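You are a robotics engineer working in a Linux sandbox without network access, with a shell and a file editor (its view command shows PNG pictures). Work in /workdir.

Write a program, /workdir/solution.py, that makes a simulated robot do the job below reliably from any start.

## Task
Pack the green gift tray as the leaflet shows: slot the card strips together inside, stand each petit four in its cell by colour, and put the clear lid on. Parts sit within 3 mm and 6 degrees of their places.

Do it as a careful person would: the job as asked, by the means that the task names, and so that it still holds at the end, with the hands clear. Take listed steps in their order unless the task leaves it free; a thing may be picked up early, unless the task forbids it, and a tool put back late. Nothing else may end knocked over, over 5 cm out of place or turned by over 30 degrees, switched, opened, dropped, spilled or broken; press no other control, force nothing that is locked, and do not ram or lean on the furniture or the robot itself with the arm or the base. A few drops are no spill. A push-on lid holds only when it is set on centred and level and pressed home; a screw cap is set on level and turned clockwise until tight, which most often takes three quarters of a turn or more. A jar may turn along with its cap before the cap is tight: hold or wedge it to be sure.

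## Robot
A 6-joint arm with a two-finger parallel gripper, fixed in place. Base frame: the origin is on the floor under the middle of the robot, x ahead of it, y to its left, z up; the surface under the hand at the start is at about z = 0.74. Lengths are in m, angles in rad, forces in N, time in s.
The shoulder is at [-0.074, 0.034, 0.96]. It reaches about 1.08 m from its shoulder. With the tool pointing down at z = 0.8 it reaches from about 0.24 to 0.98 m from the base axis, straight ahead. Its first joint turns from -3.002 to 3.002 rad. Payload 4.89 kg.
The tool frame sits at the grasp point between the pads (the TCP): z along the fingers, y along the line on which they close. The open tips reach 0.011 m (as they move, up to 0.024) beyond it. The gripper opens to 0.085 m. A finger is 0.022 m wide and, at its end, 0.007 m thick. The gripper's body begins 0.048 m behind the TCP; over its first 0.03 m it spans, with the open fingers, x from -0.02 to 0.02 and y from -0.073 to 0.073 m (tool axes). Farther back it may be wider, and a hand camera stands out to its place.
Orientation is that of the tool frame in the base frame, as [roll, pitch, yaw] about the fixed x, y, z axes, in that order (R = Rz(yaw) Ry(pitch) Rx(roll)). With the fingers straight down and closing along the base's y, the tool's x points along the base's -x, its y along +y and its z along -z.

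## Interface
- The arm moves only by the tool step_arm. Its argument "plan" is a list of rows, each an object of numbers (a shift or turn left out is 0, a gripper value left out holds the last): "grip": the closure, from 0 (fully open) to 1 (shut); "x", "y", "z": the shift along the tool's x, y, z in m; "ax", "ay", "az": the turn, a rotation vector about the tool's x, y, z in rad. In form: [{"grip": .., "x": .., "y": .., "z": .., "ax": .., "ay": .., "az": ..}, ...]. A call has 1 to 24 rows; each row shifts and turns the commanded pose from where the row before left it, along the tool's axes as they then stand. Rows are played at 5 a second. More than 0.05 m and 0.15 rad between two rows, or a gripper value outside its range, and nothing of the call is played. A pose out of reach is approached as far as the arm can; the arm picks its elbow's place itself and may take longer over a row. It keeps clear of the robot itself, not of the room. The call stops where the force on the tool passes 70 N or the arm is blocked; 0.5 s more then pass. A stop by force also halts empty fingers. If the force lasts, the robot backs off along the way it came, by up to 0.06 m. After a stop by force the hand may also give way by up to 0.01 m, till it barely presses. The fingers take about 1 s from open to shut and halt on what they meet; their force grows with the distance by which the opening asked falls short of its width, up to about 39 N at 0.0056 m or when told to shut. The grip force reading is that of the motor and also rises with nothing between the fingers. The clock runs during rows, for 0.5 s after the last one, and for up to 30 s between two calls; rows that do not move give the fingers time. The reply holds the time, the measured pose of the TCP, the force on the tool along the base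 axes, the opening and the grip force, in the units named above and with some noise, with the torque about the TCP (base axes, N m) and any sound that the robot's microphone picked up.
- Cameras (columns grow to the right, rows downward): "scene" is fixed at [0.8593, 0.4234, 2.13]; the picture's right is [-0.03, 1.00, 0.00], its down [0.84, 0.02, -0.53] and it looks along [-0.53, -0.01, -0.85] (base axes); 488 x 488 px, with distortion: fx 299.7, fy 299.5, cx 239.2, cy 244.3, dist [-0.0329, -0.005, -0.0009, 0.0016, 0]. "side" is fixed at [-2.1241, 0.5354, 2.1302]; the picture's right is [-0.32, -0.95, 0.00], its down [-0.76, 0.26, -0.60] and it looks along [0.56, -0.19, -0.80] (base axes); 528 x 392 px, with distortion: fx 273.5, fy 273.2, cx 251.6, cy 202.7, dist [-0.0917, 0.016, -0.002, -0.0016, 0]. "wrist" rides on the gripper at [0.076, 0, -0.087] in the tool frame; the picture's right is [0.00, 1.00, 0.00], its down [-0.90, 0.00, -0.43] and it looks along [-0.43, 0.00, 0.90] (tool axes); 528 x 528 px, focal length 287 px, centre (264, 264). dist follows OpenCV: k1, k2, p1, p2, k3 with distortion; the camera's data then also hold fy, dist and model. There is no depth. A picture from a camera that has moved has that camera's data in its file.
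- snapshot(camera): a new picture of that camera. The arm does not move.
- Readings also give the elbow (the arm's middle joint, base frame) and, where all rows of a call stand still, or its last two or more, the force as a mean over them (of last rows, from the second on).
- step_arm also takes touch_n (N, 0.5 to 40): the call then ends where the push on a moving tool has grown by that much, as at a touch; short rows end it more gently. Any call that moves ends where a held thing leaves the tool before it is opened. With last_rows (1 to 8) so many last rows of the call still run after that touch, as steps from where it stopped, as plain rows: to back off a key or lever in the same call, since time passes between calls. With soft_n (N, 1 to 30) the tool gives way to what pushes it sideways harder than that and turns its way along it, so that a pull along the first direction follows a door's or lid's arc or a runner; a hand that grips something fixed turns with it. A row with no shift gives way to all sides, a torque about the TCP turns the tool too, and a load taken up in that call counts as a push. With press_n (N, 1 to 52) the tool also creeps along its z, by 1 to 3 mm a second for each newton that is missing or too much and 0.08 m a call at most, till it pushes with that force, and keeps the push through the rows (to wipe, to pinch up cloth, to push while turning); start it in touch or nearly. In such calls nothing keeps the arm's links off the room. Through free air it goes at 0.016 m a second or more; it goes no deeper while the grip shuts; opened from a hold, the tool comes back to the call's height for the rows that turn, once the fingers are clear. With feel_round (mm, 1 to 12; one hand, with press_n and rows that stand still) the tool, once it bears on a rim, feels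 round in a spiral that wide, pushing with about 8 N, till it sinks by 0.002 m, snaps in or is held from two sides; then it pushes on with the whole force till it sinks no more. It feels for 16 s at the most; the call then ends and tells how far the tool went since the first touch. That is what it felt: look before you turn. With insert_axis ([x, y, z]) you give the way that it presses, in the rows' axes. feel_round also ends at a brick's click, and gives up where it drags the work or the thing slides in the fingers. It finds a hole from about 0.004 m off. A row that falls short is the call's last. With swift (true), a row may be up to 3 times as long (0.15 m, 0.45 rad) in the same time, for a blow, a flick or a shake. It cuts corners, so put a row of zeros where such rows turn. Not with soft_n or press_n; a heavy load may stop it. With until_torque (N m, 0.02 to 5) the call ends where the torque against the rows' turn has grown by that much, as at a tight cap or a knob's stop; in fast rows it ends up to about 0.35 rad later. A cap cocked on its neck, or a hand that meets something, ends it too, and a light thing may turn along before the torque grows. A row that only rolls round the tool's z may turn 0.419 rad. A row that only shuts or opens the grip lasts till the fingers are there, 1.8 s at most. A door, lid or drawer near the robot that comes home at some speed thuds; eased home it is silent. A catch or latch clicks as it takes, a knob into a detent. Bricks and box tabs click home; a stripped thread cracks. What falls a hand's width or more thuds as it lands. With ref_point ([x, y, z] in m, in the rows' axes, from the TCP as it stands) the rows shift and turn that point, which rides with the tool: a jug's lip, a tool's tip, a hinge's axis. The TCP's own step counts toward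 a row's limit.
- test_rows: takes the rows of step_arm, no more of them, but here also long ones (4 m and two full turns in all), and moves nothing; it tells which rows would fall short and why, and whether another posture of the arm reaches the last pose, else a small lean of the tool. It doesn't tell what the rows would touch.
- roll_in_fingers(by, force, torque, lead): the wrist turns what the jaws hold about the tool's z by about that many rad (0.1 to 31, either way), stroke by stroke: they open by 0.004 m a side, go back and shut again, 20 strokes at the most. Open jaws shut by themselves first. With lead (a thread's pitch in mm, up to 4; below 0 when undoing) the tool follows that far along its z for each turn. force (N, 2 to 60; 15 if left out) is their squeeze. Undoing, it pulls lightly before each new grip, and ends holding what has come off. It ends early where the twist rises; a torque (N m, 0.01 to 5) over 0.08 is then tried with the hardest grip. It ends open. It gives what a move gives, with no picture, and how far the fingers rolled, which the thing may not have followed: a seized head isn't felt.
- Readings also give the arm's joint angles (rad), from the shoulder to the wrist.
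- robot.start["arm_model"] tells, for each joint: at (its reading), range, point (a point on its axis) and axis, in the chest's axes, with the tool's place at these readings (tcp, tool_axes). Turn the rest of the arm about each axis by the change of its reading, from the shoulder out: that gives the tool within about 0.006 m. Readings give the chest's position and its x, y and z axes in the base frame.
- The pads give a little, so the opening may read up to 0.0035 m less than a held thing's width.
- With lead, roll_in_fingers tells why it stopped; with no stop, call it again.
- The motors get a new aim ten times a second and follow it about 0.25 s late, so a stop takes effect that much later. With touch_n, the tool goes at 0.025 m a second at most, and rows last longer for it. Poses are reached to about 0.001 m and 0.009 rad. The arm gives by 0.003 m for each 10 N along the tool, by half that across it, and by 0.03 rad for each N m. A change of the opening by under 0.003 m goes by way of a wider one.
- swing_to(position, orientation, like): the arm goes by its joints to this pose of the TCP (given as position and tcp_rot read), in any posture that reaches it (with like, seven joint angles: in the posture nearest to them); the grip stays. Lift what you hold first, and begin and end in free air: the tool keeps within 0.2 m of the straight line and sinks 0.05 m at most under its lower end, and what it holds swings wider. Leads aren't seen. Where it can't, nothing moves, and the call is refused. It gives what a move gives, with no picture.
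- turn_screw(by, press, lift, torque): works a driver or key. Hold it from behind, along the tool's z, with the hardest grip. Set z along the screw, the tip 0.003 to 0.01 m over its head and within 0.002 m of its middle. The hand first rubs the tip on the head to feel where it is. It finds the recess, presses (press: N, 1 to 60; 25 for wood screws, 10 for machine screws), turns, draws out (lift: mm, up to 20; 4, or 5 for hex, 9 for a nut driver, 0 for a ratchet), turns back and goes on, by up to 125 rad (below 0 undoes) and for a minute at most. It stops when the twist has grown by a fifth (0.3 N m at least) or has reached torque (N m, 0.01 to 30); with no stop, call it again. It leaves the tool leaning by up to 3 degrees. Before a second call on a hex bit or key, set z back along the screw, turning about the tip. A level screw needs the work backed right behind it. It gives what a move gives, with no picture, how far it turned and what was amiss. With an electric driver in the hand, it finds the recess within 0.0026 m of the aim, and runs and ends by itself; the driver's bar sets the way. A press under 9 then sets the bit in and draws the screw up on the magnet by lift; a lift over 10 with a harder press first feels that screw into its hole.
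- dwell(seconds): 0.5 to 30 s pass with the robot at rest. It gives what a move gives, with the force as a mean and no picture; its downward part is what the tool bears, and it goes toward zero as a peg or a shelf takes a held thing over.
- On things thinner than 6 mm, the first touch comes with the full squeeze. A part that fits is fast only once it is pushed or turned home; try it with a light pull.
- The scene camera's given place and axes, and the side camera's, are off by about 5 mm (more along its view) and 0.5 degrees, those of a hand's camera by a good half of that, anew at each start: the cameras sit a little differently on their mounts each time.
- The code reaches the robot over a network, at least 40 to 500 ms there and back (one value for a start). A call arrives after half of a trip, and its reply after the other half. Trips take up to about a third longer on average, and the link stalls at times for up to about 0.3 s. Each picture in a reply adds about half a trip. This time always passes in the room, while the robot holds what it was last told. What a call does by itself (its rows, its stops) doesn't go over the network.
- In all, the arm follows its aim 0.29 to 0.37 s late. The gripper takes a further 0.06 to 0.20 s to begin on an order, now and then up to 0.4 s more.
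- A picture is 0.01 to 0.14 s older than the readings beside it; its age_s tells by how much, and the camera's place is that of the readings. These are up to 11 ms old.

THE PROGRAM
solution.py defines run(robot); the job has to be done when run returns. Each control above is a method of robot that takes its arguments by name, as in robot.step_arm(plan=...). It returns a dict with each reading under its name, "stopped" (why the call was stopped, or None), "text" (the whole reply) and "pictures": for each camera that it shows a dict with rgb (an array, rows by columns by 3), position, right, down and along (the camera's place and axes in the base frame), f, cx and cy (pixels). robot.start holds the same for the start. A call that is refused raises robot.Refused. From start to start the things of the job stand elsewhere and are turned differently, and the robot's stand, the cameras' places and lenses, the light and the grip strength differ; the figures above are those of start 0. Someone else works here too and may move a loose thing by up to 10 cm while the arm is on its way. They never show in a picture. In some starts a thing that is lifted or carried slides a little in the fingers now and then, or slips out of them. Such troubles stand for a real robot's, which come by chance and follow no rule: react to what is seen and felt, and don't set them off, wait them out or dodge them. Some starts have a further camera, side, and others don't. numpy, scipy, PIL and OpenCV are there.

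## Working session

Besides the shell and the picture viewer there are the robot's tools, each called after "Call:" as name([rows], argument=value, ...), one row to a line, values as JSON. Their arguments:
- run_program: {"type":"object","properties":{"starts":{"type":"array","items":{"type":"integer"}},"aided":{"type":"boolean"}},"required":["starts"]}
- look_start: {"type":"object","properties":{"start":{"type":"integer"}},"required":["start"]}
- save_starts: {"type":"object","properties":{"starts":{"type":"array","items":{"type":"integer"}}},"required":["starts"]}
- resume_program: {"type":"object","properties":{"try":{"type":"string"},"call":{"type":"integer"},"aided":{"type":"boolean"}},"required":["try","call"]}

Start 0 reads:
clock: 0.0
position: [0.0728, 0.5962, 1.0033]
tcp_rot: [3.141, 0.0, 3.142]
force: [0.1, 0.4, 0.1]
torque: [-0.01, 0.02, 0.04]
gripper_width: 0.0855
grasp_force: 0.0
joint angles: [1.323, 0.26, 0.0, 1.635, 1.895, 1.571, 1.323]
elbow: [0.0779, 0.1078, 1.3706]
chest position: [0.0, -0.0, 0.96]
chest axes: [[1.0, 0.0, 0.0], [0.0, 1.0, 0.0], [0.0, 0.0, 1.0]]
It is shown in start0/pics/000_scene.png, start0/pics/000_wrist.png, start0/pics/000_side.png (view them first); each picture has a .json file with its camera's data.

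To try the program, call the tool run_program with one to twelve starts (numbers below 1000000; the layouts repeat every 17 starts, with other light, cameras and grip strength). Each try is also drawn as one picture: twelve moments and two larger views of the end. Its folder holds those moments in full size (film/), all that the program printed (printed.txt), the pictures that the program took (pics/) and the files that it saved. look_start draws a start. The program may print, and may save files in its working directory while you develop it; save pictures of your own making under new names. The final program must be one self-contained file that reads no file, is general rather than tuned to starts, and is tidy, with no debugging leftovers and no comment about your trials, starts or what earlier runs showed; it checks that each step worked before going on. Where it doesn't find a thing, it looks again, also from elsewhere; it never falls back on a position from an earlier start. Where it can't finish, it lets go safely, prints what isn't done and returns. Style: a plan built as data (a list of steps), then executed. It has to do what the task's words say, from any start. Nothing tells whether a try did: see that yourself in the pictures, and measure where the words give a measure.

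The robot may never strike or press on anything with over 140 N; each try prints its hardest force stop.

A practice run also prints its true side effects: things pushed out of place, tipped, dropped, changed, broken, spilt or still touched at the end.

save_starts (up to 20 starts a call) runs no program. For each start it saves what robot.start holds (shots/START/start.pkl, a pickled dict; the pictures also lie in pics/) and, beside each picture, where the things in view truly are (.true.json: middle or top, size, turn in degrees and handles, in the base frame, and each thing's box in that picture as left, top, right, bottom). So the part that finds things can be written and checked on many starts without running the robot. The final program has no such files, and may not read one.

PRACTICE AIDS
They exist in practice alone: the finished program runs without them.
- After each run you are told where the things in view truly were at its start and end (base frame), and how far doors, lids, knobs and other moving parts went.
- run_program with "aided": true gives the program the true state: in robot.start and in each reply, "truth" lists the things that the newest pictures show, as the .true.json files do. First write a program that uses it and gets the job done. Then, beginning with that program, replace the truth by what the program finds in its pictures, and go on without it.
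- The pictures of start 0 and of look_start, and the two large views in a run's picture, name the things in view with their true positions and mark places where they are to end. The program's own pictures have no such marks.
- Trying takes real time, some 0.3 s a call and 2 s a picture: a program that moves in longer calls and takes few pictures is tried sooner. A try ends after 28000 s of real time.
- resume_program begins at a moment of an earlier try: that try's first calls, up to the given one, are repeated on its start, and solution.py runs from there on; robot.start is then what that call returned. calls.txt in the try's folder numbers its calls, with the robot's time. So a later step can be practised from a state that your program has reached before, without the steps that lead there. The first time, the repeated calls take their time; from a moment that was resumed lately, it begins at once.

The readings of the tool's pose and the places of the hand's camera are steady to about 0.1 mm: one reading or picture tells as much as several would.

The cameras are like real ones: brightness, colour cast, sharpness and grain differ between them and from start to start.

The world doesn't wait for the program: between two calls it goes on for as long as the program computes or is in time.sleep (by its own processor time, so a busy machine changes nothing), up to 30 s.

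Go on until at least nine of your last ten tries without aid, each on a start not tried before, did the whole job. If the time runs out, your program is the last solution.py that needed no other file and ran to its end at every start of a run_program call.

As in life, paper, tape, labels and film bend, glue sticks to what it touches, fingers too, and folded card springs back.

```bash
cd /workdir; ls -laR . | head -50; cat start0/pics/*.json | head -200; nproc; free -g
```

```text
.:
total 16
drwxr-xr-x  4 agent agent 4096 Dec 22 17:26 .
drwxr-xr-x 22 root  root  4096 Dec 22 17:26 ..
drwxr-xr-x  2 agent agent 4096 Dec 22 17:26 pics
drwxr-xr-x  3 agent agent 4096 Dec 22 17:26 start0

./pics:
total 8
drwxr-xr-x 2 agent agent 4096 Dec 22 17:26 .
drwxr-xr-x 4 agent agent 4096 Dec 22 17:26 ..

./start0:
total 12
drwxr-xr-x 3 agent agent 4096 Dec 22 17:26 .
drwxr-xr-x 4 agent agent 4096 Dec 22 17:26 ..
drwxr-xr-x 2 agent agent 4096 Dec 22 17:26 pics

./start0/pics:
total 1000
drwxr-xr-x 2 agent agent   4096 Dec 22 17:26 .
drwxr-xr-x 3 agent agent   4096 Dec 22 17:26 ..
-rw-r--r-- 1 agent agent    275 Jan  1  1970 000_scene.json
-rw-r--r-- 1 agent agent 356576 Jan  1  1970 000_scene.png
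-rw-r--r-- 1 agent agent    278 Jan  1  1970 000_side.json
-rw-r--r-- 1 agent agent 270523 Jan  1  1970 000_side.png
-rw-r--r-- 1 agent agent    198 Jan  1  1970 000_wrist.json
-rw-r--r-- 1 agent agent 367140 Jan  1  1970 000_wrist.png
{"position": [0.8593, 0.4234, 2.13], "right": [-0.0278, 0.9996, 0.0], "down": [0.8448, 0.0235, -0.5346], "along": [-0.5344, -0.0148, -0.8451], "f": 299.7, "cx": 239.2, "cy": 244.3, "fy": 299.5, "dist": [-0.0329, -0.005, -0.0009, 0.0016, 0], "model": "radial", "age_s": 0.112}{"position": [-2.1241, 0.5354, 2.1302], "right": [-0.3186, -0.9479, 0.0], "down": [-0.7615, 0.2559, -0.5955], "along": [0.5645, -0.1897, -0.8033], "f": 273.5, "cx": 251.6, "cy": 202.7, "fy": 273.2, "dist": [-0.0917, 0.016, -0.002, -0.0016, 0], "model": "radial", "age_s": 0.115}{"position": [-0.0028, 0.5957, 1.0899], "right": [0.0004, 1.0, -0.0006], "down": [0.9025, -0.0001, 0.4307], "along": [0.4307, -0.0007, -0.9025], "f": 286.8, "cx": 264.0, "cy": 264.0, "age_s": 0.131}2
               total        used        free      shared  buff/cache   available
Mem:               3           0           3           0           0           3
Swap:              0           0           0
```

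View /workdir/start0/pics/000_scene.png

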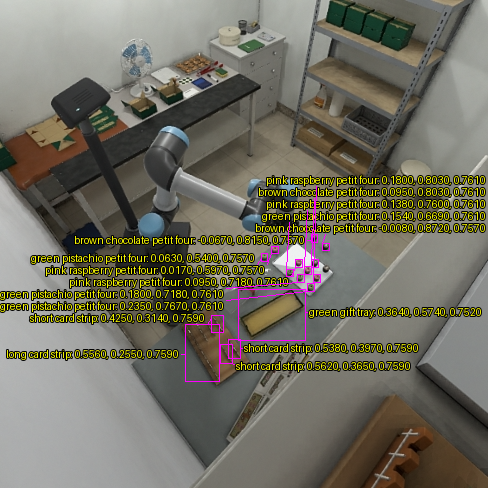

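View /workdir/start0/pics/000_wrist.png

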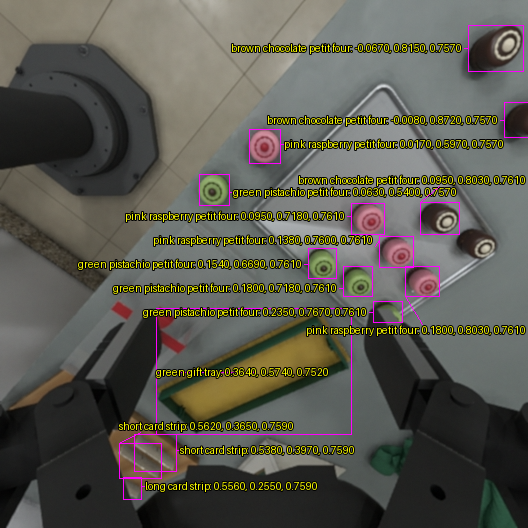

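View /workdir/start0/pics/000_side.png

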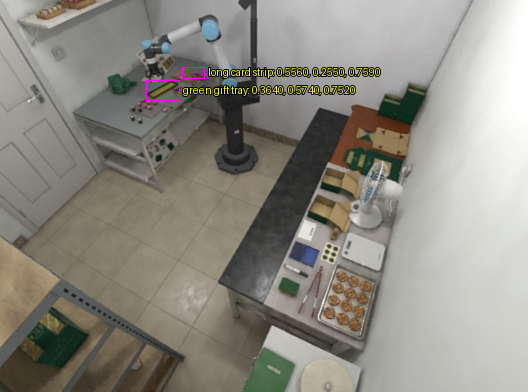

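Call:
save_starts(starts=[0,1,2,3,4,5,6,7,8,9,10,11,12,13,14,15,16])

```text
shots/0: start.pkl, pics/000_scene.true.json, pics/000_wrist.true.json, pics/000_side.true.json
shots/1: start.pkl, pics/000_scene.true.json, pics/000_wrist.true.json, pics/000_side.true.json
shots/2: start.pkl, pics/000_scene.true.json, pics/000_wrist.true.json, pics/000_side.true.json
shots/3: start.pkl, pics/000_scene.true.json, pics/000_wrist.true.json, pics/000_side.true.json
shots/4: start.pkl, pics/000_scene.true.json, pics/000_wrist.true.json, pics/000_side.true.json
shots/5: start.pkl, pics/000_scene.true.json, pics/000_wrist.true.json, pics/000_side.true.json
shots/6: start.pkl, pics/000_scene.true.json, pics/000_wrist.true.json, pics/000_side.true.json
shots/7: start.pkl, pics/000_scene.true.json, pics/000_wrist.true.json, pics/000_side.true.json
shots/8: start.pkl, pics/000_scene.true.json, pics/000_wrist.true.json, pics/000_side.true.json
shots/9: start.pkl, pics/000_scene.true.json, pics/000_wrist.true.json, pics/000_side.true.json
shots/10: start.pkl, pics/000_scene.true.json, pics/000_wrist.true.json, pics/000_side.true.json
shots/11: start.pkl, pics/000_scene.true.json, pics/000_wrist.true.json, pics/000_side.true.json
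shots/12: start.pkl, pics/000_scene.true.json, pics/000_wrist.true.json, pics/000_side.true.json
shots/13: start.pkl, pics/000_scene.true.json, pics/000_wrist.true.json, pics/000_side.true.json
shots/14: start.pkl, pics/000_scene.true.json, pics/000_wrist.true.json, pics/000_side.true.json
shots/15: start.pkl, pics/000_scene.true.json, pics/000_wrist.true.json, pics/000_side.true.json
shots/16: start.pkl, pics/000_scene.true.json, pics/000_wrist.true.json, pics/000_side.true.json
```

Call:
look_start(start=1)

```text
clock: 0.0
position: [0.5411, 0.1469, 1.0002]
tcp_rot: [3.14, 0.0, -3.141]
force: [0.7, 0.1, -0.7]
torque: [-0.02, 0.0, 0.0]
gripper_width: 0.0851
grasp_force: 0.0
joint angles: [0.026, 0.045, 0.0, 1.897, 1.943, 1.569, 0.024]
elbow: [0.077, 0.0072, 1.3849]
chest position: [-0.0001, -0.0001, 0.9601]
chest axes: [[1.0, 0.0, 0.0], [0.0, 1.0, 0.0], [0.0, 0.0, 1.0]]
pictures: runs/002_start1/pics/000_scene.png, runs/002_start1/pics/000_wrist.png, runs/002_start1/pics/000_side.png
```

```bash
cd /workdir; ls shots/0 shots/0/pics; python3 -c "
import json,pickle
for c in ['scene','wrist']:
    d=json.load(open('shots/0/pics/000_%s.true.json'%c))
    print(c)
    for t in (d if isinstance(d,list) else d.items()): print(t)
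s=pickle.load(open('shots/0/start.pkl','rb'))
for k,v in s.items():
    if k!='pictures': print(k,v)
print({k:{a:(b if a!='rgb' else b.shape) for a,b in v.items()} for k,v in s['pictures'].items()})
"; python3 -V; python3 -c "import cv2,scipy,numpy;print(cv2.__version__,scipy.__version__,numpy.__version__)"; pip list 2>/dev/null
```

```text
shots/0:
pics
start.pkl

shots/0/pics:
000_scene.json
000_scene.png
000_scene.true.json
000_side.json
000_side.png
000_side.true.json
000_wrist.json
000_wrist.png
000_wrist.true.json
scene
('time_s', 0.0)
('things', [{'name': 'green gift tray', 'centre': [0.364, 0.574, 0.752], 'size': [0.306, 0.114, 0.024], 'yaw': -58.0, 'tilt': 0, 'foot_top_z': [0.74, 0.764], 'box': [238, 289, 305, 340]}, {'name': 'long card strip', 'centre': [0.556, 0.255, 0.759], 'size': [0.287, 0.002, 0.026], 'yaw': 36.0, 'tilt': 0, 'foot_top_z': [0.746, 0.772], 'box': [185, 324, 219, 381]}, {'name': 'short card strip', 'centre': [0.425, 0.314, 0.759], 'size': [0.095, 0.002, 0.026], 'yaw': 36.0, 'tilt': 0, 'foot_top_z': [0.746, 0.772], 'box': [211, 315, 223, 332]}, {'name': 'short card strip', 'centre': [0.538, 0.397, 0.759], 'size': [0.095, 0.002, 0.026], 'yaw': 36.0, 'tilt': 0, 'foot_top_z': [0.746, 0.772], 'box': [228, 339, 240, 358]}, {'name': 'short card strip', 'centre': [0.562, 0.365, 0.759], 'size': [0.095, 0.002, 0.026], 'yaw': 36.0, 'tilt': 0, 'foot_top_z': [0.746, 0.772], 'box': [220, 344, 232, 363]}, {'name': 'brown chocolate petit four', 'centre': [-0.067, 0.815, 0.757], 'size': [0.033, 0.033, 0.035], 'yaw': -46.0, 'tilt': 0, 'foot_top_z': [0.74, 0.775], 'box': [311, 234, 317, 242]}, {'name': 'pink raspberry petit four', 'centre': [0.017, 0.597, 0.757], 'size': [0.033, 0.033, 0.035], 'yaw': -35.0, 'tilt': 0, 'foot_top_z': [0.74, 0.775], 'box': [271,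 246, 278, 253]}, {'name': 'green pistachio petit four', 'centre': [0.063, 0.54, 0.757], 'size': [0.033, 0.033, 0.035], 'yaw': 94.0, 'tilt': 0, 'foot_top_z': [0.74, 0.775], 'box': [261, 253, 267, 261]}, {'name': 'brown chocolate petit four', 'centre': [-0.008, 0.872, 0.757], 'size': [0.033, 0.033, 0.035], 'yaw': -34.0, 'tilt': 0, 'foot_top_z': [0.74, 0.775], 'box': [322, 243, 329, 250]}, {'name': 'pink raspberry petit four', 'centre': [0.095, 0.718, 0.761], 'size': [0.033, 0.033, 0.035], 'yaw': -45.0, 'tilt': 0, 'foot_top_z': [0.744, 0.779], 'box': [295, 259, 302, 267]}, {'name': 'green pistachio petit four', 'centre': [0.154, 0.669, 0.761], 'size': [0.033, 0.033, 0.035], 'yaw': -82.0, 'tilt': 0, 'foot_top_z': [0.744, 0.779], 'box': [286, 269, 293, 276]}, {'name': 'green pistachio petit four', 'centre': [0.18, 0.718, 0.761], 'size': [0.033, 0.033, 0.035], 'yaw': -45.0, 'tilt': 0, 'foot_top_z': [0.744, 0.779], 'box': [297, 274, 304, 282]}, {'name': 'pink raspberry petit four', 'centre': [0.138, 0.76, 0.761], 'size': [0.033, 0.033, 0.035], 'yaw': -45.0, 'tilt': 0, 'foot_top_z': [0.744, 0.779], 'box': [304, 266, 311, 274]}, {'name': 'brown chocolate petit four', 'centre': [0.095, 0.803, 0.761], 'size': [0.033, 0.033, 0.035], 'yaw': -45.0, 'tilt': 0, 'foot_top_z': [0.744, 0.779], 'box': [311, 259, 318, 267]}, {'name': 'green pistachio petit four', 'centre': [0.235, 0.767, 0.761], 'size': [0.033, 0.033, 0.035], 'yaw': -78.0, 'tilt': 0, 'foot_top_z': [0.744, 0.779], 'box': [307, 283, 314, 291]}, {'name': 'pink raspberry petit four', 'centre': [0.18, 0.803, 0.761], 'size': [0.033, 0.033, 0.035], 'yaw': -45.0, 'tilt': 0, 'foot_top_z': [0.744, 0.779], 'box': [313, 274, 320, 282]}])
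wrist
('time_s', 0.0)
('things', [{'name': 'green gift tray', 'centre': [0.364, 0.574, 0.752], 'size': [0.306, 0.114, 0.024], 'yaw': -58.0, 'tilt': 0, 'foot_top_z': [0.74, 0.764], 'box': [156, 308, 351, 434]}, {'name': 'long card strip', 'centre': [0.556, 0.255, 0.759], 'size': [0.287, 0.002, 0.026], 'yaw': 36.0, 'tilt': 0, 'foot_top_z': [0.746, 0.772], 'box': [123, 477, 141, 499]}, {'name': 'short card strip', 'centre': [0.425, 0.314, 0.759], 'size': [0.095, 0.002, 0.026], 'yaw': 36.0, 'tilt': 0, 'foot_top_z': [0.746, 0.772]}, {'name': 'short card strip', 'centre': [0.538, 0.397, 0.759], 'size': [0.095, 0.002, 0.026], 'yaw': 36.0, 'tilt': 0, 'foot_top_z': [0.746, 0.772], 'box': [134, 434, 176, 471]}, {'name': 'short card strip', 'centre': [0.562, 0.365, 0.759], 'size': [0.095, 0.002, 0.026], 'yaw': 36.0, 'tilt': 0, 'foot_top_z': [0.746, 0.772], 'box': [119, 443, 161, 478]}, {'name': 'brown chocolate petit four', 'centre': [-0.067, 0.815, 0.757], 'size': [0.033, 0.033, 0.035], 'yaw': -46.0, 'tilt': 0, 'foot_top_z': [0.74, 0.775], 'box': [468, 25, 523, 71]}, {'name': 'pink raspberry petit four', 'centre': [0.017, 0.597, 0.757], 'size': [0.033, 0.033, 0.035], 'yaw': -35.0, 'tilt': 0, 'foot_top_z': [0.74, 0.775], 'box': [249, 129, 280, 163]}, {'name': 'green pistachio petit four', 'centre': [0.063, 0.54, 0.757], 'size': [0.033, 0.033, 0.035], 'yaw': 94.0, 'tilt': 0, 'foot_top_z': [0.74, 0.775], 'box': [199, 174, 229, 205]}, {'name': 'brown chocolate petit four', 'centre': [-0.008, 0.872, 0.757], 'size': [0.033, 0.033, 0.035], 'yaw': -34.0, 'tilt': 0, 'foot_top_z': [0.74, 0.775], 'box': [504, 102, 528, 137]}, {'name': 'pink raspberry petit four', 'centre': [0.095, 0.718, 0.761], 'size': [0.033, 0.033, 0.035], 'yaw': -45.0, 'tilt': 0, 'foot_top_z': [0.744, 0.779], 'box': [351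, 203, 384, 234]}, {'name': 'green pistachio petit four', 'centre': [0.154, 0.669, 0.761], 'size': [0.033, 0.033, 0.035], 'yaw': -82.0, 'tilt': 0, 'foot_top_z': [0.744, 0.779], 'box': [308, 248, 336, 278]}, {'name': 'green pistachio petit four', 'centre': [0.18, 0.718, 0.761], 'size': [0.033, 0.033, 0.035], 'yaw': -45.0, 'tilt': 0, 'foot_top_z': [0.744, 0.779], 'box': [343, 266, 372, 296]}, {'name': 'pink raspberry petit four', 'centre': [0.138, 0.76, 0.761], 'size': [0.033, 0.033, 0.035], 'yaw': -45.0, 'tilt': 0, 'foot_top_z': [0.744, 0.779], 'box': [379, 236, 413, 267]}, {'name': 'brown chocolate petit four', 'centre': [0.095, 0.803, 0.761], 'size': [0.033, 0.033, 0.035], 'yaw': -45.0, 'tilt': 0, 'foot_top_z': [0.744, 0.779], 'box': [420, 202, 459, 234]}, {'name': 'green pistachio petit four', 'centre': [0.235, 0.767, 0.761], 'size': [0.033, 0.033, 0.035], 'yaw': -78.0, 'tilt': 0, 'foot_top_z': [0.744, 0.779], 'box': [373, 301, 402, 322]}, {'name': 'pink raspberry petit four', 'centre': [0.18, 0.803, 0.761], 'size': [0.033, 0.033, 0.035], 'yaw': -45.0, 'tilt': 0, 'foot_top_z': [0.744, 0.779], 'box': [405, 266, 439, 296]}])
stopped None
text clock: 0.0
position: [0.0728, 0.5962, 1.0033]
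tcp_rot: [3.141, 0.0, 3.142]
force: [0.1, 0.4, 0.1]
torque: [-0.01, 0.02, 0.04]
gripper_width: 0.0855
grasp_force: 0.0
joint angles: [1.323, 0.26, 0.0, 1.635, 1.895, 1.571, 1.323]
elbow: [0.0779, 0.1078, 1.3706]
chest position: [0.0, -0.0, 0.96]
chest axes: [[1.0, 0.0, 0.0], [0.0, 1.0, 0.0], [0.0, 0.0, 1.0]]
clock 0.0
position [0.0728, 0.5962, 1.0033]
tcp_rot [3.141, 0.0, 3.142]
force [0.1, 0.4, 0.1]
torque [-0.01, 0.02, 0.04]
gripper_width 0.0855
grasp_force 0.0
joint angles [1.323, 0.26, 0.0, 1.635, 1.895, 1.571, 1.323]
elbow [0.0779, 0.1078, 1.3706]
chest position [0.0, -0.0, 0.96]
chest axes [[1.0, 0.0, 0.0], [0.0, 1.0, 0.0], [0.0, 0.0, 1.0]]
arm_model {'at': [1.32313, 0.26093, 0.0, 1.63537, 1.8963, 1.5708, 1.32313], 'range': [[-2.96706, 2.96706], [-1.65806, 1.95477], [0.0, 0.0], [0.03491, 2.86234], [-1.15192, 4.76475], [-2.96706, 2.96706], [-3.05433, 3.05433]], 'point': [[0.06, 0.0, 0.0], [-0.0738, 0.0338, 0.0], [-0.0738, 0.0338, 0.0], [0.0801, 0.108, 0.4106], [0.1712, 0.4681, 0.2853], [0.048, 0.4992, 0.2853], [0.0726, 0.5962, 0.1853]], 'axis': [[0.0, 0.0, 1.0], [-0.9695, 0.2452, 0.0], [0.0, 0.0, 0.0], [-0.9695, 0.2452, 0.0], [0.9695, -0.2452, 0.0], [-0.2452, -0.9695, -0.0001], [0.0001, 0.0001, -1.0]], 'slides': [False, False, False, False, False, False, False], 'tcp': [0.0726, 0.5962, 0.0433], 'tool_axes': [[-1.0, 0.0, -0.0001], [0.0, 1.0, 0.0001], [0.0001, 0.0001, -1.0]]}
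{'scene': {'position': array([0.8593, 0.4234, 2.13  ]), 'right': array([-0.0278,  0.9996,  0.    ]), 'down': array([ 0.8448,  0.0235, -0.5346]), 'along': array([-0.5344, -0.0148, -0.8451]), 'f': 299.7, 'cx': 239.2, 'cy': 244.3, 'fy': 299.5, 'dist': array([-0.0329, -0.005 , -0.0009,  0.0016,  0.    ]), 'model': 'radial', 'age_s': 0.112, 'rgb': (488, 488, 3)}, 'wrist': {'position': array([-0.0028,  0.5957,  1.0899]), 'right': array([ 4.e-04,  1.e+00, -6.e-04]), 'down': array([ 9.025e-01, -1.000e-04,  4.307e-01]), 'along': array([ 4.307e-01, -7.000e-04, -9.025e-01]), 'f': 286.8, 'cx': 264.0, 'cy': 264.0, 'age_s': 0.131, 'rgb': (528, 528, 3)}, 'side': {'position': array([-2.1241,  0.5354,  2.1302]), 'right': array([-0.3186, -0.9479,  0.    ]), 'down': array([-0.7615,  0.2559, -0.5955]), 'along': array([ 0.5645, -0.1897, -0.8033]), 'f': 273.5, 'cx': 251.6, 'cy': 202.7, 'fy': 273.2, 'dist': array([-0.0917,  0.016 , -0.002 , -0.0016,  0.    ]), 'model': 'radial', 'age_s': 0.115, 'rgb': (392, 528, 3)}}
Python 3.13.15
4.12.0 1.16.1 2.3.5
```

View /workdir/runs/002_start1/pics/000_scene.png

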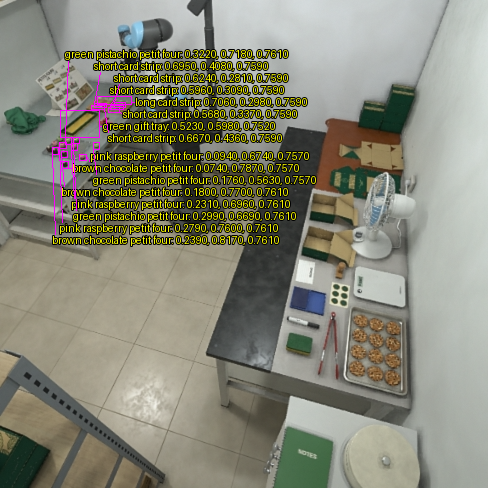

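View /workdir/runs/002_start1/pics/000_wrist.png

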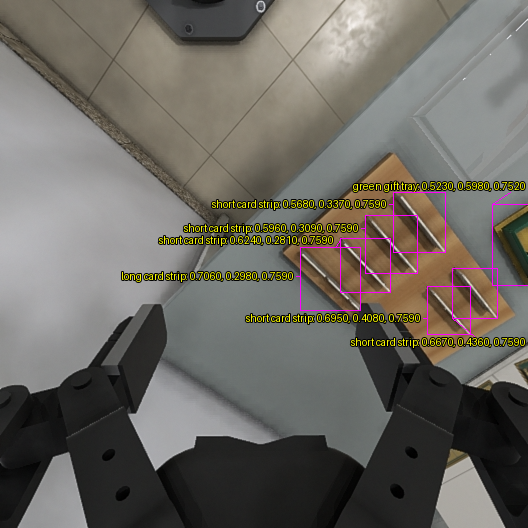

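```bash
cd /workdir; mkdir -p v; cat > dev_mont.py <<'E'
import sys,cv2,numpy as np
def mont(files,out,cols=3,sz=None,labels=None):
    ims=[]
    for i,f in enumerate(files):
        im=cv2.imread(f) if isinstance(f,str) else f
        if sz: im=cv2.resize(im,(sz,int(sz*im.shape[0]/im.shape[1])),interpolation=cv2.INTER_AREA if sz<im.shape[1] else cv2.INTER_CUBIC)
        if labels: 
            im=im.copy(); cv2.putText(im,str(labels[i]),(5,20),0,0.6,(0,255,255),2)
        ims.append(im)
    h=max(i.shape[0] for i in ims);w=max(i.shape[1] for i in ims)
    rows=(len(ims)+cols-1)//cols
    M=np.zeros((rows*h,cols*w,3),np.uint8)
    for k,im in enumerate(ims):
        M[k//cols*h:k//cols*h+im.shape[0],k%cols*w:k%cols*w+im.shape[1]]=im
    cv2.imwrite(out,M)
if __name__=='__main__':
    mont(sys.argv[4:],sys.argv[1],int(sys.argv[2]),int(sys.argv[3]) or None,labels=[f.split('/')[-1][:-4] for f in sys.argv[4:]])
E
python3 -c "
from dev_mont import mont
for c in ['wrist','scene']:
    mont(['shots/%d/pics/000_%s.png'%(i,c) for i in range(0,9)],'v/%s_a.png'%c,3,labels=list(range(9)))
    mont(['shots/%d/pics/000_%s.png'%(i,c) for i in range(9,17)],'v/%s_b.png'%c,3,labels=list(range(9,17)))
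"
python3 -c "
import json,pickle,glob
for i in range(17):
    s=pickle.load(open('shots/%d/start.pkl'%i,'rb'))
    print(i,s['position'],s['tcp_rot'],s['joint angles'],s['chest position'],s['arm_model']['point'][1])
    for k,v in s['pictures'].items(): print('    ',k,v['position'],v['along'],v['f'],v['rgb'].shape,v.get('dist'))
    seen={}
    for f in glob.glob('shots/%d/pics/*.true.json'%i):
        for t in json.load(open(f))['things']:
            seen[(t['name'],tuple(t['centre']))]=t
    for k,t in sorted(seen.items()):
        if 'petit' not in t['name']: print('     ',t['name'],t['centre'],t['size'],t['yaw'],t['foot_top_z'])
    print('     petits',[(t['name'][0],t['size']) for k,t in sorted(seen.items()) if 'petit' in t['name']][:1], ''.join(t['name'][0] for k,t in sorted(seen.items()) if 'petit' in t['name']))
"
```

```text
0 [0.0728, 0.5962, 1.0033] [3.141, 0.0, 3.142] [1.323, 0.26, 0.0, 1.635, 1.895, 1.571, 1.323] [0.0, -0.0, 0.96] [-0.0738, 0.0338, 0.0]
     scene [0.8593 0.4234 2.13  ] [-0.5344 -0.0148 -0.8451] 299.7 (488, 488, 3) [-0.0329 -0.005  -0.0009  0.0016  0.    ]
     wrist [-0.0028  0.5957  1.0899] [ 4.307e-01 -7.000e-04 -9.025e-01] 286.8 (528, 528, 3) None
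     side [-2.1241  0.5354  2.1302] [ 0.5645 -0.1897 -0.8033] 273.5 (392, 528, 3) [-0.0917  0.016  -0.002  -0.0016  0.    ]
      green gift tray [0.364, 0.574, 0.752] [0.306, 0.114, 0.024] -58.0 [0.74, 0.764]
      long card strip [0.556, 0.255, 0.759] [0.287, 0.002, 0.026] 36.0 [0.746, 0.772]
      short card strip [0.425, 0.314, 0.759] [0.095, 0.002, 0.026] 36.0 [0.746, 0.772]
      short card strip [0.538, 0.397, 0.759] [0.095, 0.002, 0.026] 36.0 [0.746, 0.772]
      short card strip [0.562, 0.365, 0.759] [0.095, 0.002, 0.026] 36.0 [0.746, 0.772]
     petits [('b', [0.033, 0.033, 0.035])] bbbggggpppp
1 [0.5411, 0.1469, 1.0002] [3.14, 0.0, -3.141] [0.026, 0.045, 0.0, 1.897, 1.943, 1.569, 0.024] [-0.0001, -0.0001, 0.9601] [0.0565, 0.138, 0.0]
     scene [-1.9839  0.7009  2.0499] [ 0.5764 -0.3162 -0.7535] 346.8 (488, 488, 3) [-0.0329 -0.005  -0.0009  0.0016  0.    ]
     wrist [0.4635 0.1463 1.0867] [ 0.4296  0.0029 -0.903 ] 286.8 (528, 528, 3) None
     side [-0.6038  1.681   2.1375] [ 0.0933 -0.6991 -0.7089] 280.9 (392, 528, 3) [-0.0917  0.016  -0.002  -0.0016  0.    ]
      green gift tray [0.523, 0.598, 0.752] [0.306, 0.114, 0.024] -49.0 [0.74, 0.764]
      long card strip [0.706, 0.298, 0.759] [0.287, 0.002, 0.026] 45.0 [0.746, 0.772]
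      short card strip [0.568, 0.337, 0.759] [0.095, 0.002, 0.026] 45.0 [0.746, 0.772]
      short card strip [0.596, 0.309, 0.759] [0.095, 0.002, 0.026] 45.0 [0.746, 0.772]
      short card strip [0.624, 0.281, 0.759] [0.095, 0.002, 0.026] 45.0 [0.746, 0.772]
      short card strip [0.667, 0.436, 0.759] [0.095, 0.002, 0.026] 45.0 [0.746, 0.772]
      short card strip [0.695, 0.408, 0.759] [0.095, 0.002, 0.026] 45.0 [0.746, 0.772]
     petits [('b', [0.033, 0.033, 0.035])] bbbgggppp
2 [0.0721, 0.4445, 1.0457] [-3.141, 0.0, -3.141] [1.237, -0.134, 0.0, 1.946, 1.812, 1.571, 1.237] [-0.0002, 0.0002, 0.96] [-0.0704, 0.0451, 0.0]
     scene [0.7996 0.4818 2.3004] [-0.441  -0.0111 -0.8974] 285.7 (488, 488, 3) [-0.0329 -0.005  -0.0009  0.0016  0.    ]
     wrist [-0.0048  0.4452  1.1323] [ 0.4309  0.     -0.9024] 286.8 (528, 528, 3) None
     side [-1.6306  0.8888  2.3007] [ 0.4318 -0.3932 -0.8117] 330.6 (392, 528, 3) [-0.0917  0.016  -0.002  -0.0016  0.    ]
      green gift tray [0.544, 0.58, 0.752] [0.306, 0.114, 0.024] -63.0 [0.74, 0.764]
      long card strip [0.752, 0.293, 0.759] [0.287, 0.002, 0.026] 53.0 [0.746, 0.772]
      short card strip [0.61, 0.312, 0.759] [0.095, 0.002, 0.026] 53.0 [0.746, 0.772]
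      short card strip [0.642, 0.288, 0.759] [0.095, 0.002, 0.026] 53.0 [0.746, 0.772]
      short card strip [0.674, 0.264, 0.759] [0.095, 0.002, 0.026] 53.0 [0.746, 0.772]
      short card strip [0.694, 0.424, 0.759] [0.095, 0.002, 0.026] 53.0 [0.746, 0.772]
      short card strip [0.726, 0.4, 0.759] [0.095, 0.002, 0.026] 53.0 [0.746, 0.772]
     petits [('b', [0.033, 0.033, 0.035])] bbbgggppp
3 [-0.057, 0.5278, 0.9766] [3.141, 0.0, -3.141] [1.539, 0.157, 0.0, 1.838, 1.997, 1.571, 1.538] [0.0001, 0.0001, 0.9601] [-0.0779, 0.0044, 0.0]
     scene [0.3996 0.649  1.4489] [-0.0992 -0.2621 -0.9599] 234.9 (488, 488, 3) [-0.0329 -0.005  -0.0009  0.0016  0.    ]
     wrist [-0.1325  0.5271  1.0629] [ 4.307e-01  6.000e-04 -9.025e-01] 286.8 (528, 528, 3) None
     side [-1.9628  0.529   2.163 ] [ 0.5381 -0.2663 -0.7997] 284.5 (392, 528, 3) [-0.0917  0.016  -0.002  -0.0016  0.    ]
      green gift tray [0.417, 0.418, 0.752] [0.306, 0.114, 0.024] -43.0 [0.74, 0.764]
      long card strip [0.675, 0.165, 0.759] [0.287, 0.002, 0.026] 57.0 [0.746, 0.772]
      short card strip [0.532, 0.174, 0.759] [0.095, 0.002, 0.026] 57.0 [0.746, 0.772]
      short card strip [0.566, 0.152, 0.759] [0.095, 0.002, 0.026] 57.0 [0.746, 0.772]
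      short card strip [0.599, 0.131, 0.759] [0.095, 0.002, 0.026] 57.0 [0.746, 0.772]
      short card strip [0.609, 0.292, 0.759] [0.095, 0.002, 0.026] 57.0 [0.746, 0.772]
      short card strip [0.642, 0.27, 0.759] [0.095, 0.002, 0.026] 57.0 [0.746, 0.772]
     petits [('b', [0.033, 0.033, 0.035])] bbbgggppp
4 [-0.1646, 0.5358, 1.0398] [3.142, 0.0, 3.142] [1.735, 0.201, 0.0, 1.613, 1.815, 1.571, 1.735] [-0.0001, -0.0, 0.9599] [-0.0761, -0.0225, 0.0]
     scene [-2.4761  0.53    1.3586] [ 0.8325 -0.3166 -0.4548] 355.1 (488, 488, 3) [-0.0329 -0.005  -0.0009  0.0016  0.    ]
     wrist [-0.2409  0.5349  1.1264] [ 0.4306  0.0011 -0.9025] 286.8 (528, 528, 3) None
     side [-1.57    1.4262  2.034 ] [ 0.3596 -0.6875 -0.6309] 281.8 (392, 528, 3) [-0.0917  0.016  -0.002  -0.0016  0.    ]
      green gift tray [0.373, 0.581, 0.752] [0.306, 0.114, 0.024] -44.0 [0.74, 0.764]
      long card strip [0.605, 0.294, 0.759] [0.287, 0.002, 0.026] 50.0 [0.746, 0.772]
      short card strip [0.465, 0.321, 0.759] [0.095, 0.002, 0.026] 50.0 [0.746, 0.772]
      short card strip [0.495, 0.295, 0.759] [0.095, 0.002, 0.026] 50.0 [0.746, 0.772]
      short card strip [0.526, 0.27, 0.759] [0.095, 0.002, 0.026] 50.0 [0.746, 0.772]
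      short card strip [0.555, 0.428, 0.759] [0.095, 0.002, 0.026] 50.0 [0.746, 0.772]
      short card strip [0.585, 0.403, 0.759] [0.095, 0.002, 0.026] 50.0 [0.746, 0.772]
     petits [('b', [0.033, 0.033, 0.035])] bbbgggppp
5 [0.521, 0.374, 1.0741] [3.142, 0.0, 3.141] [0.454, 0.216, 0.0, 1.506, 1.723, 1.571, 0.454] [0.0001, 0.0003, 0.96] [-0.0005, 0.124, 0.0]
     scene [-2.1227  0.6381  2.09  ] [ 0.5726 -0.2647 -0.776 ] 346.0 (488, 488, 3) [-0.0329 -0.005  -0.0009  0.0016  0.    ]
     wrist [0.4455 0.3749 1.1607] [ 0.4316 -0.001  -0.9021] 286.8 (528, 528, 3) None
     side [-1.2758  1.376   2.3153] [ 0.2597 -0.6317 -0.7304] 289.8 (392, 528, 3) [-0.0917  0.016  -0.002  -0.0016  0.    ]
      green gift tray [0.394, 0.585, 0.752] [0.306, 0.114, 0.024] 132.0 [0.74, 0.764]
      long card strip [0.559, 0.248, 0.759] [0.287, 0.002, 0.026] 45.0 [0.746, 0.772]
      short card strip [0.422, 0.288, 0.759] [0.095, 0.002, 0.026] 45.0 [0.746, 0.772]
      short card strip [0.45, 0.259, 0.759] [0.095, 0.002, 0.026] 45.0 [0.746, 0.772]
      short card strip [0.478, 0.231, 0.759] [0.095, 0.002, 0.026] 45.0 [0.746, 0.772]
      short card strip [0.521, 0.386, 0.759] [0.095, 0.002, 0.026] 45.0 [0.746, 0.772]
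      short card strip [0.549, 0.358, 0.759] [0.095, 0.002, 0.026] 45.0 [0.746, 0.772]
     petits [('b', [0.033, 0.033, 0.035])] bbbgggppp
6 [-0.0057, 0.6012, 1.0857] [3.141, 0.0, 3.141] [1.456, 0.239, 0.0, 1.447, 1.686, 1.571, 1.456] [0.0, 0.0001, 0.9601] [-0.0771, 0.0158, 0.0]
     scene [-1.9739  0.1612  2.1392] [ 0.541 -0.009 -0.841] 285.8 (488, 488, 3) [-0.0329 -0.005  -0.0009  0.0016  0.    ]
     wrist [-0.0822  0.6022  1.1722] [ 0.4304 -0.0014 -0.9026] 286.8 (528, 528, 3) None
     side [0.0445 1.4393 2.1394] [-0.0866 -0.6155 -0.7833] 267.3 (392, 528, 3) [-0.0917  0.016  -0.002  -0.0016  0.    ]
      green gift tray [0.502, 0.498, 0.752] [0.306, 0.114, 0.024] -40.0 [0.74, 0.764]
      long card strip [0.736, 0.212, 0.759] [0.287, 0.002, 0.026] 43.0 [0.746, 0.772]
      short card strip [0.6, 0.255, 0.759] [0.095, 0.002, 0.026] 43.0 [0.746, 0.772]
      short card strip [0.627, 0.226, 0.759] [0.095, 0.002, 0.026] 43.0 [0.746, 0.772]
      short card strip [0.655, 0.197, 0.759] [0.095, 0.002, 0.026] 43.0 [0.746, 0.772]
      short card strip [0.701, 0.351, 0.759] [0.095, 0.002, 0.026] 43.0 [0.746, 0.772]
      short card strip [0.729, 0.322, 0.759] [0.095, 0.002, 0.026] 43.0 [0.746, 0.772]
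     petits [('b', [0.033, 0.033, 0.035])] bbbgggppp
7 [0.1931, 0.593, 1.0726] [3.141, 0.0, -3.142] [1.127, 0.25, 0.0, 1.468, 1.717, 1.571, 1.127] [0.0, -0.0, 0.9599] [-0.0647, 0.0592, 0.0]
     scene [-1.7344  0.5522  2.3212] [ 0.4353 -0.2882 -0.8529] 332.0 (488, 488, 3) [-0.0329 -0.005  -0.0009  0.0016  0.    ]
     wrist [0.118  0.5922 1.1594] [ 4.305e-01  6.000e-04 -9.026e-01] 286.8 (528, 528, 3) None
     side [-0.0151  1.2028  2.3213] [-0.0847 -0.5576 -0.8258] 276.1 (392, 528, 3) [-0.0917  0.016  -0.002  -0.0016  0.    ]
      green gift tray [0.466, 0.397, 0.752] [0.306, 0.114, 0.024] -44.0 [0.74, 0.764]
      long card strip [0.698, 0.1, 0.759] [0.287, 0.002, 0.026] 43.0 [0.746, 0.772]
      short card strip [0.562, 0.143, 0.759] [0.095, 0.002, 0.026] 43.0 [0.746, 0.772]
      short card strip [0.589, 0.114, 0.759] [0.095, 0.002, 0.026] 43.0 [0.746, 0.772]
      short card strip [0.616, 0.085, 0.759] [0.095, 0.002, 0.026] 43.0 [0.746, 0.772]
      short card strip [0.664, 0.239, 0.759] [0.095, 0.002, 0.026] 43.0 [0.746, 0.772]
      short card strip [0.691, 0.21, 0.759] [0.095, 0.002, 0.026] 43.0 [0.746, 0.772]
     petits [('b', [0.033, 0.033, 0.035])] bbbgggppp
8 [0.0928, 0.4895, 1.0742] [3.141, 0.0, -3.142] [1.227, -0.033, 0.0, 1.78, 1.747, 1.571, 1.227] [0.0, -0.0001, 0.96] [-0.07, 0.0464, 0.0]
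     scene [0.6118 0.7433 2.2938] [-0.4097 -0.3455 -0.8443] 380.2 (488, 488, 3) [-0.0329 -0.005  -0.0009  0.0016  0.    ]
     wrist [0.0175 0.4888 1.1609] [ 4.305e-01 -4.000e-04 -9.026e-01] 286.8 (528, 528, 3) None
     side [-1.6041  0.8988  2.294 ] [ 0.4123 -0.4493 -0.7925] 316.7 (392, 528, 3) [-0.0917  0.016  -0.002  -0.0016  0.    ]
      green gift tray [0.488, 0.473, 0.752] [0.306, 0.114, 0.024] -44.0 [0.74, 0.764]
      long card strip [0.677, 0.162, 0.759] [0.287, 0.002, 0.026] 34.0 [0.746, 0.772]
      short card strip [0.55, 0.227, 0.759] [0.095, 0.002, 0.026] 34.0 [0.746, 0.772]
      short card strip [0.572, 0.194, 0.759] [0.095, 0.002, 0.026] 34.0 [0.746, 0.772]
      short card strip [0.594, 0.161, 0.759] [0.095, 0.002, 0.026] 34.0 [0.746, 0.772]
      short card strip [0.666, 0.305, 0.759] [0.095, 0.002, 0.026] 34.0 [0.746, 0.772]
      short card strip [0.688, 0.272, 0.759] [0.095, 0.002, 0.026] 34.0 [0.746, 0.772]
     petits [('b', [0.033, 0.033, 0.035])] bbbgggppp
9 [0.5842, 0.2569, 1.0786] [3.142, 0.0, 3.142] [0.223, 0.19, 0.0, 1.525, 1.716, 1.571, 0.225] [0.0, -0.0, 0.96] [0.0293, 0.1345, 0.0]
     scene [-0.3914  1.6182  1.9568] [ 0.014  -0.7246 -0.6891] 256.4 (488, 488, 3) [-0.0329 -0.005  -0.0009  0.0016  0.    ]
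     wrist [0.5086 0.2572 1.1653] [ 4.289e-01 -4.000e-04 -9.034e-01] 286.8 (528, 528, 3) None
     side [-2.1693  0.2461  1.9565] [ 0.6291 -0.1309 -0.7662] 259.0 (392, 528, 3) [-0.0917  0.016  -0.002  -0.0016  0.    ]
      green gift tray [0.428, 0.435, 0.752] [0.306, 0.114, 0.024] 128.0 [0.74, 0.764]
      long card strip [0.642, 0.133, 0.759] [0.287, 0.002, 0.026] 38.0 [0.746, 0.772]
      short card strip [0.509, 0.188, 0.759] [0.095, 0.002, 0.026] 38.0 [0.746, 0.772]
      short card strip [0.534, 0.157, 0.759] [0.095, 0.002, 0.026] 38.0 [0.746, 0.772]
      short card strip [0.559, 0.125, 0.759] [0.095, 0.002, 0.026] 38.0 [0.746, 0.772]
      short card strip [0.619, 0.275, 0.759] [0.095, 0.002, 0.026] 38.0 [0.746, 0.772]
      short card strip [0.644, 0.243, 0.759] [0.095, 0.002, 0.026] 38.0 [0.746, 0.772]
     petits [('b', [0.033, 0.033, 0.035])] bbbgggppp
10 [0.2111, 0.5933, 0.9988] [3.142, 0.0, 3.142] [1.101, 0.3, 0.0, 1.595, 1.895, 1.571, 1.101] [0.0001, 0.0, 0.96] [-0.063, 0.0625, 0.0]
     scene [-0.7918  2.0665  2.0985] [ 0.0752 -0.7816 -0.6192] 302.6 (488, 488, 3) [-0.0329 -0.005  -0.0009  0.0016  0.    ]
     wrist [0.1351 0.5923 1.0858] [ 4.314e-01 -8.000e-04 -9.022e-01] 286.8 (528, 528, 3) None
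     side [-2.2374  0.6733  1.917 ] [ 0.6289 -0.3135 -0.7115] 309.7 (392, 528, 3) [-0.0917  0.016  -0.002  -0.0016  0.    ]
      green gift tray [0.335, 0.556, 0.752] [0.306, 0.114, 0.024] -55.0 [0.74, 0.764]
      long card strip [0.522, 0.251, 0.759] [0.287, 0.002, 0.026] 40.0 [0.746, 0.772]
      short card strip [0.388, 0.302, 0.759] [0.095, 0.002, 0.026] 40.0 [0.746, 0.772]
      short card strip [0.414, 0.271, 0.759] [0.095, 0.002, 0.026] 40.0 [0.746, 0.772]
      short card strip [0.44, 0.24, 0.759] [0.095, 0.002, 0.026] 40.0 [0.746, 0.772]
      short card strip [0.496, 0.392, 0.759] [0.095, 0.002, 0.026] 40.0 [0.746, 0.772]
      short card strip [0.521, 0.361, 0.759] [0.095, 0.002, 0.026] 40.0 [0.746, 0.772]
     petits [('b', [0.033, 0.033, 0.035])] bbbgggppp
11 [0.0254, 0.4699, 1.022] [-3.141, 0.0, 3.141] [1.356, -0.051, 0.0, 1.934, 1.883, 1.571, 1.356] [-0.0001, -0.0001, 0.96] [-0.0748, 0.0294, 0.0]
     scene [-0.4379  1.8144  1.8916] [ 0.0124 -0.7591 -0.6508] 255.5 (488, 488, 3) [-0.0329 -0.005  -0.0009  0.0016  0.    ]
     wrist [-0.05    0.4701  1.1087] [ 0.4299 -0.0013 -0.9029] 286.8 (528, 528, 3) None
     side [-1.7817  0.8553  2.3206] [ 0.4343 -0.3673 -0.8225] 340.5 (392, 528, 3) [-0.0917  0.016  -0.002  -0.0016  0.    ]
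      green gift tray [0.383, 0.599, 0.752] [0.306, 0.114, 0.024] -45.0 [0.74, 0.764]
      long card strip [0.59, 0.302, 0.759] [0.287, 0.002, 0.026] 57.0 [0.746, 0.772]
      short card strip [0.448, 0.312, 0.759] [0.095, 0.002, 0.026] 57.0 [0.746, 0.772]
      short card strip [0.481, 0.29, 0.759] [0.095, 0.002, 0.026] 57.0 [0.746, 0.772]
      short card strip [0.514, 0.268, 0.759] [0.095, 0.002, 0.026] 57.0 [0.746, 0.772]
      short card strip [0.524, 0.429, 0.759] [0.095, 0.002, 0.026] 57.0 [0.746, 0.772]
      short card strip [0.558, 0.407, 0.759] [0.095, 0.002, 0.026] 57.0 [0.746, 0.772]
     petits [('b', [0.033, 0.033, 0.035])] bbbgggppp
12 [-0.1358, 0.4822, 1.0731] [-3.139, -0.002, 3.142] [1.695, 0.04, 0.0, 1.709, 1.747, 1.569, 1.695] [-0.0, 0.0001, 0.9599] [-0.0769, -0.0172, 0.0]
     scene [-0.6214  2.0016  1.2138] [ 0.0572 -0.973  -0.2234] 261.2 (488, 488, 3) [-0.0329 -0.005  -0.0009  0.0016  0.    ]
     wrist [-0.2128  0.4832  1.16  ] [ 4.294e-01 -9.000e-04 -9.031e-01] 286.8 (528, 528, 3) None
     side [-1.3459  1.4596  2.0854] [ 0.2901 -0.7176 -0.6332] 283.3 (392, 528, 3) [-0.0917  0.016  -0.002  -0.0016  0.    ]
      green gift tray [0.343, 0.482, 0.752] [0.306, 0.114, 0.024] -42.0 [0.74, 0.764]
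      long card strip [0.559, 0.211, 0.759] [0.287, 0.002, 0.026] 47.0 [0.746, 0.772]
      short card strip [0.419, 0.245, 0.759] [0.095, 0.002, 0.026] 47.0 [0.746, 0.772]
      short card strip [0.449, 0.218, 0.759] [0.095, 0.002, 0.026] 47.0 [0.746, 0.772]
      short card strip [0.515, 0.348, 0.759] [0.095, 0.002, 0.026] 47.0 [0.746, 0.772]
      short card strip [0.544, 0.32, 0.759] [0.095, 0.002, 0.026] 47.0 [0.746, 0.772]
     petits [('b', [0.033, 0.033, 0.035])] bbbggggppp
13 [0.6194, 0.1371, 0.9793] [3.142, 0.0, 3.142] [0.005, 0.236, 0.0, 1.733, 1.969, 1.571, 0.007] [-0.0, -0.0001, 0.9599] [0.0592, 0.138, 0.0]
     scene [-0.8383  1.855   1.6648] [ 0.5867 -0.6977 -0.4111] 634.7 (488, 488, 3) [-0.0329 -0.005  -0.0009  0.0016  0.    ]
     wrist [0.5432 0.1363 1.0659] [ 0.428  -0.0015 -0.9038] 286.8 (528, 528, 3) None
     side [-1.6709  0.8395  2.274 ] [ 0.4523 -0.3934 -0.8004] 330.6 (392, 528, 3) [-0.0917  0.016  -0.002  -0.0016  0.    ]
      green gift tray [0.464, 0.498, 0.752] [0.306, 0.114, 0.024] 134.0 [0.74, 0.764]
      long card strip [0.696, 0.215, 0.759] [0.287, 0.002, 0.026] 51.0 [0.746, 0.772]
      short card strip [0.555, 0.24, 0.759] [0.095, 0.002, 0.026] 51.0 [0.746, 0.772]
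      short card strip [0.586, 0.214, 0.759] [0.095, 0.002, 0.026] 51.0 [0.746, 0.772]
      short card strip [0.617, 0.189, 0.759] [0.095, 0.002, 0.026] 51.0 [0.746, 0.772]
      short card strip [0.643, 0.348, 0.759] [0.095, 0.002, 0.026] 51.0 [0.746, 0.772]
      short card strip [0.674, 0.323, 0.759] [0.095, 0.002, 0.026] 51.0 [0.746, 0.772]
     petits [('b', [0.033, 0.033, 0.035])] bbbgggppp
14 [0.5522, 0.0969, 1.0408] [-3.142, 0.0, 3.142] [-0.077, 0.01, 0.0, 1.824, 1.836, 1.571, -0.077] [-0.0001, -0.0001, 0.9599] [0.0705, 0.1376, 0.0]
     scene [-2.1276  0.6172  1.8408] [ 0.6608 -0.2825 -0.6954] 346.4 (488, 488, 3) [-0.0329 -0.005  -0.0009  0.0016  0.    ]
     wrist [0.4763 0.0971 1.1273] [ 4.310e-01  4.000e-04 -9.024e-01] 286.8 (528, 528, 3) None
     side [-1.5212  0.9549  2.3403] [ 0.3931 -0.4324 -0.8115] 320.8 (392, 528, 3) [-0.0917  0.016  -0.002  -0.0016  0.    ]
      green gift tray [0.505, 0.588, 0.752] [0.306, 0.114, 0.024] -55.0 [0.74, 0.764]
      long card strip [0.704, 0.28, 0.759] [0.287, 0.002, 0.026] 36.0 [0.746, 0.772]
      short card strip [0.574, 0.34, 0.759] [0.095, 0.002, 0.026] 36.0 [0.746, 0.772]
      short card strip [0.598, 0.308, 0.759] [0.095, 0.002, 0.026] 36.0 [0.746, 0.772]
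      short card strip [0.621, 0.275, 0.759] [0.095, 0.002, 0.026] 36.0 [0.746, 0.772]
      short card strip [0.688, 0.422, 0.759] [0.095, 0.002, 0.026] 36.0 [0.746, 0.772]
      short card strip [0.711, 0.39, 0.759] [0.095, 0.002, 0.026] 36.0 [0.746, 0.772]
     petits [('b', [0.033, 0.033, 0.035])] bbbgggppp
15 [0.4774, 0.0252, 0.9794] [-3.141, 0.0, 3.142] [-0.265, -0.147, 0.0, 2.135, 1.988, 1.571, -0.267] [-0.0, 0.0001, 0.9599] [0.0963, 0.1331, 0.0]
     scene [0.0524 0.4988 1.2895] [ 0.6902 -0.3503 -0.6332] 241.2 (488, 488, 3) [-0.0329 -0.005  -0.0009  0.0016  0.    ]
     wrist [0.4019 0.0247 1.066 ] [ 4.298e-01 -1.000e-04 -9.030e-01] 286.8 (528, 528, 3) None
     side [0.8626 1.8256 1.5889] [-0.5882 -0.6594 -0.4682] 279.4 (392, 528, 3) [-0.0917  0.016  -0.002  -0.0016  0.    ]
      green gift tray [0.567, 0.143, 0.752] [0.306, 0.114, 0.024] -88.0 [0.74, 0.764]
      long card strip [0.495, -0.207, 0.759] [0.287, 0.002, 0.026] -11.0 [0.746, 0.772]
      short card strip [0.435, -0.149, 0.759] [0.095, 0.002, 0.026] -11.0 [0.746, 0.772]
      short card strip [0.443, -0.11, 0.759] [0.095, 0.002, 0.026] -11.0 [0.746, 0.772]
      short card strip [0.45, -0.071, 0.759] [0.095, 0.002, 0.026] -11.0 [0.746, 0.772]
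      short card strip [0.58, -0.137, 0.759] [0.095, 0.002, 0.026] -11.0 [0.746, 0.772]
      short card strip [0.588, -0.097, 0.759] [0.095, 0.002, 0.026] -11.0 [0.746, 0.772]
     petits [('b', [0.033, 0.033, 0.035])] bbbgggppp
16 [0.5215, 0.2055, 1.0484] [3.142, 0.0, 3.141] [0.15, 0.016, 0.0, 1.799, 1.813, 1.571, 0.15] [-0.0001, -0.0, 0.96] [0.0393, 0.1364, 0.0]
     scene [-1.8242  0.554   2.2553] [ 0.4887 -0.2557 -0.8341] 345.7 (488, 488, 3) [-0.0329 -0.005  -0.0009  0.0016  0.    ]
     wrist [0.4444 0.2049 1.1349] [ 4.300e-01 -4.000e-04 -9.028e-01] 286.8 (528, 528, 3) None
     side [-0.6276  2.0029  2.0942] [ 0.0698 -0.7918 -0.6068] 325.1 (392, 528, 3) [-0.0917  0.016  -0.002  -0.0016  0.    ]
      green gift tray [0.463, 0.456, 0.752] [0.306, 0.114, 0.024] -45.0 [0.74, 0.764]
      long card strip [0.702, 0.178, 0.759] [0.287, 0.002, 0.026] 61.0 [0.746, 0.772]
      short card strip [0.558, 0.176, 0.759] [0.095, 0.002, 0.026] 61.0 [0.746, 0.772]
      short card strip [0.593, 0.157, 0.759] [0.095, 0.002, 0.026] 61.0 [0.746, 0.772]
      short card strip [0.625, 0.299, 0.759] [0.095, 0.002, 0.026] 61.0 [0.746, 0.772]
      short card strip [0.629, 0.138, 0.759] [0.095, 0.002, 0.026] 61.0 [0.746, 0.772]
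      short card strip [0.66, 0.28, 0.759] [0.095, 0.002, 0.026] 61.0 [0.746, 0.772]
     petits [('b', [0.033, 0.033, 0.035])] bbbgggppp
```

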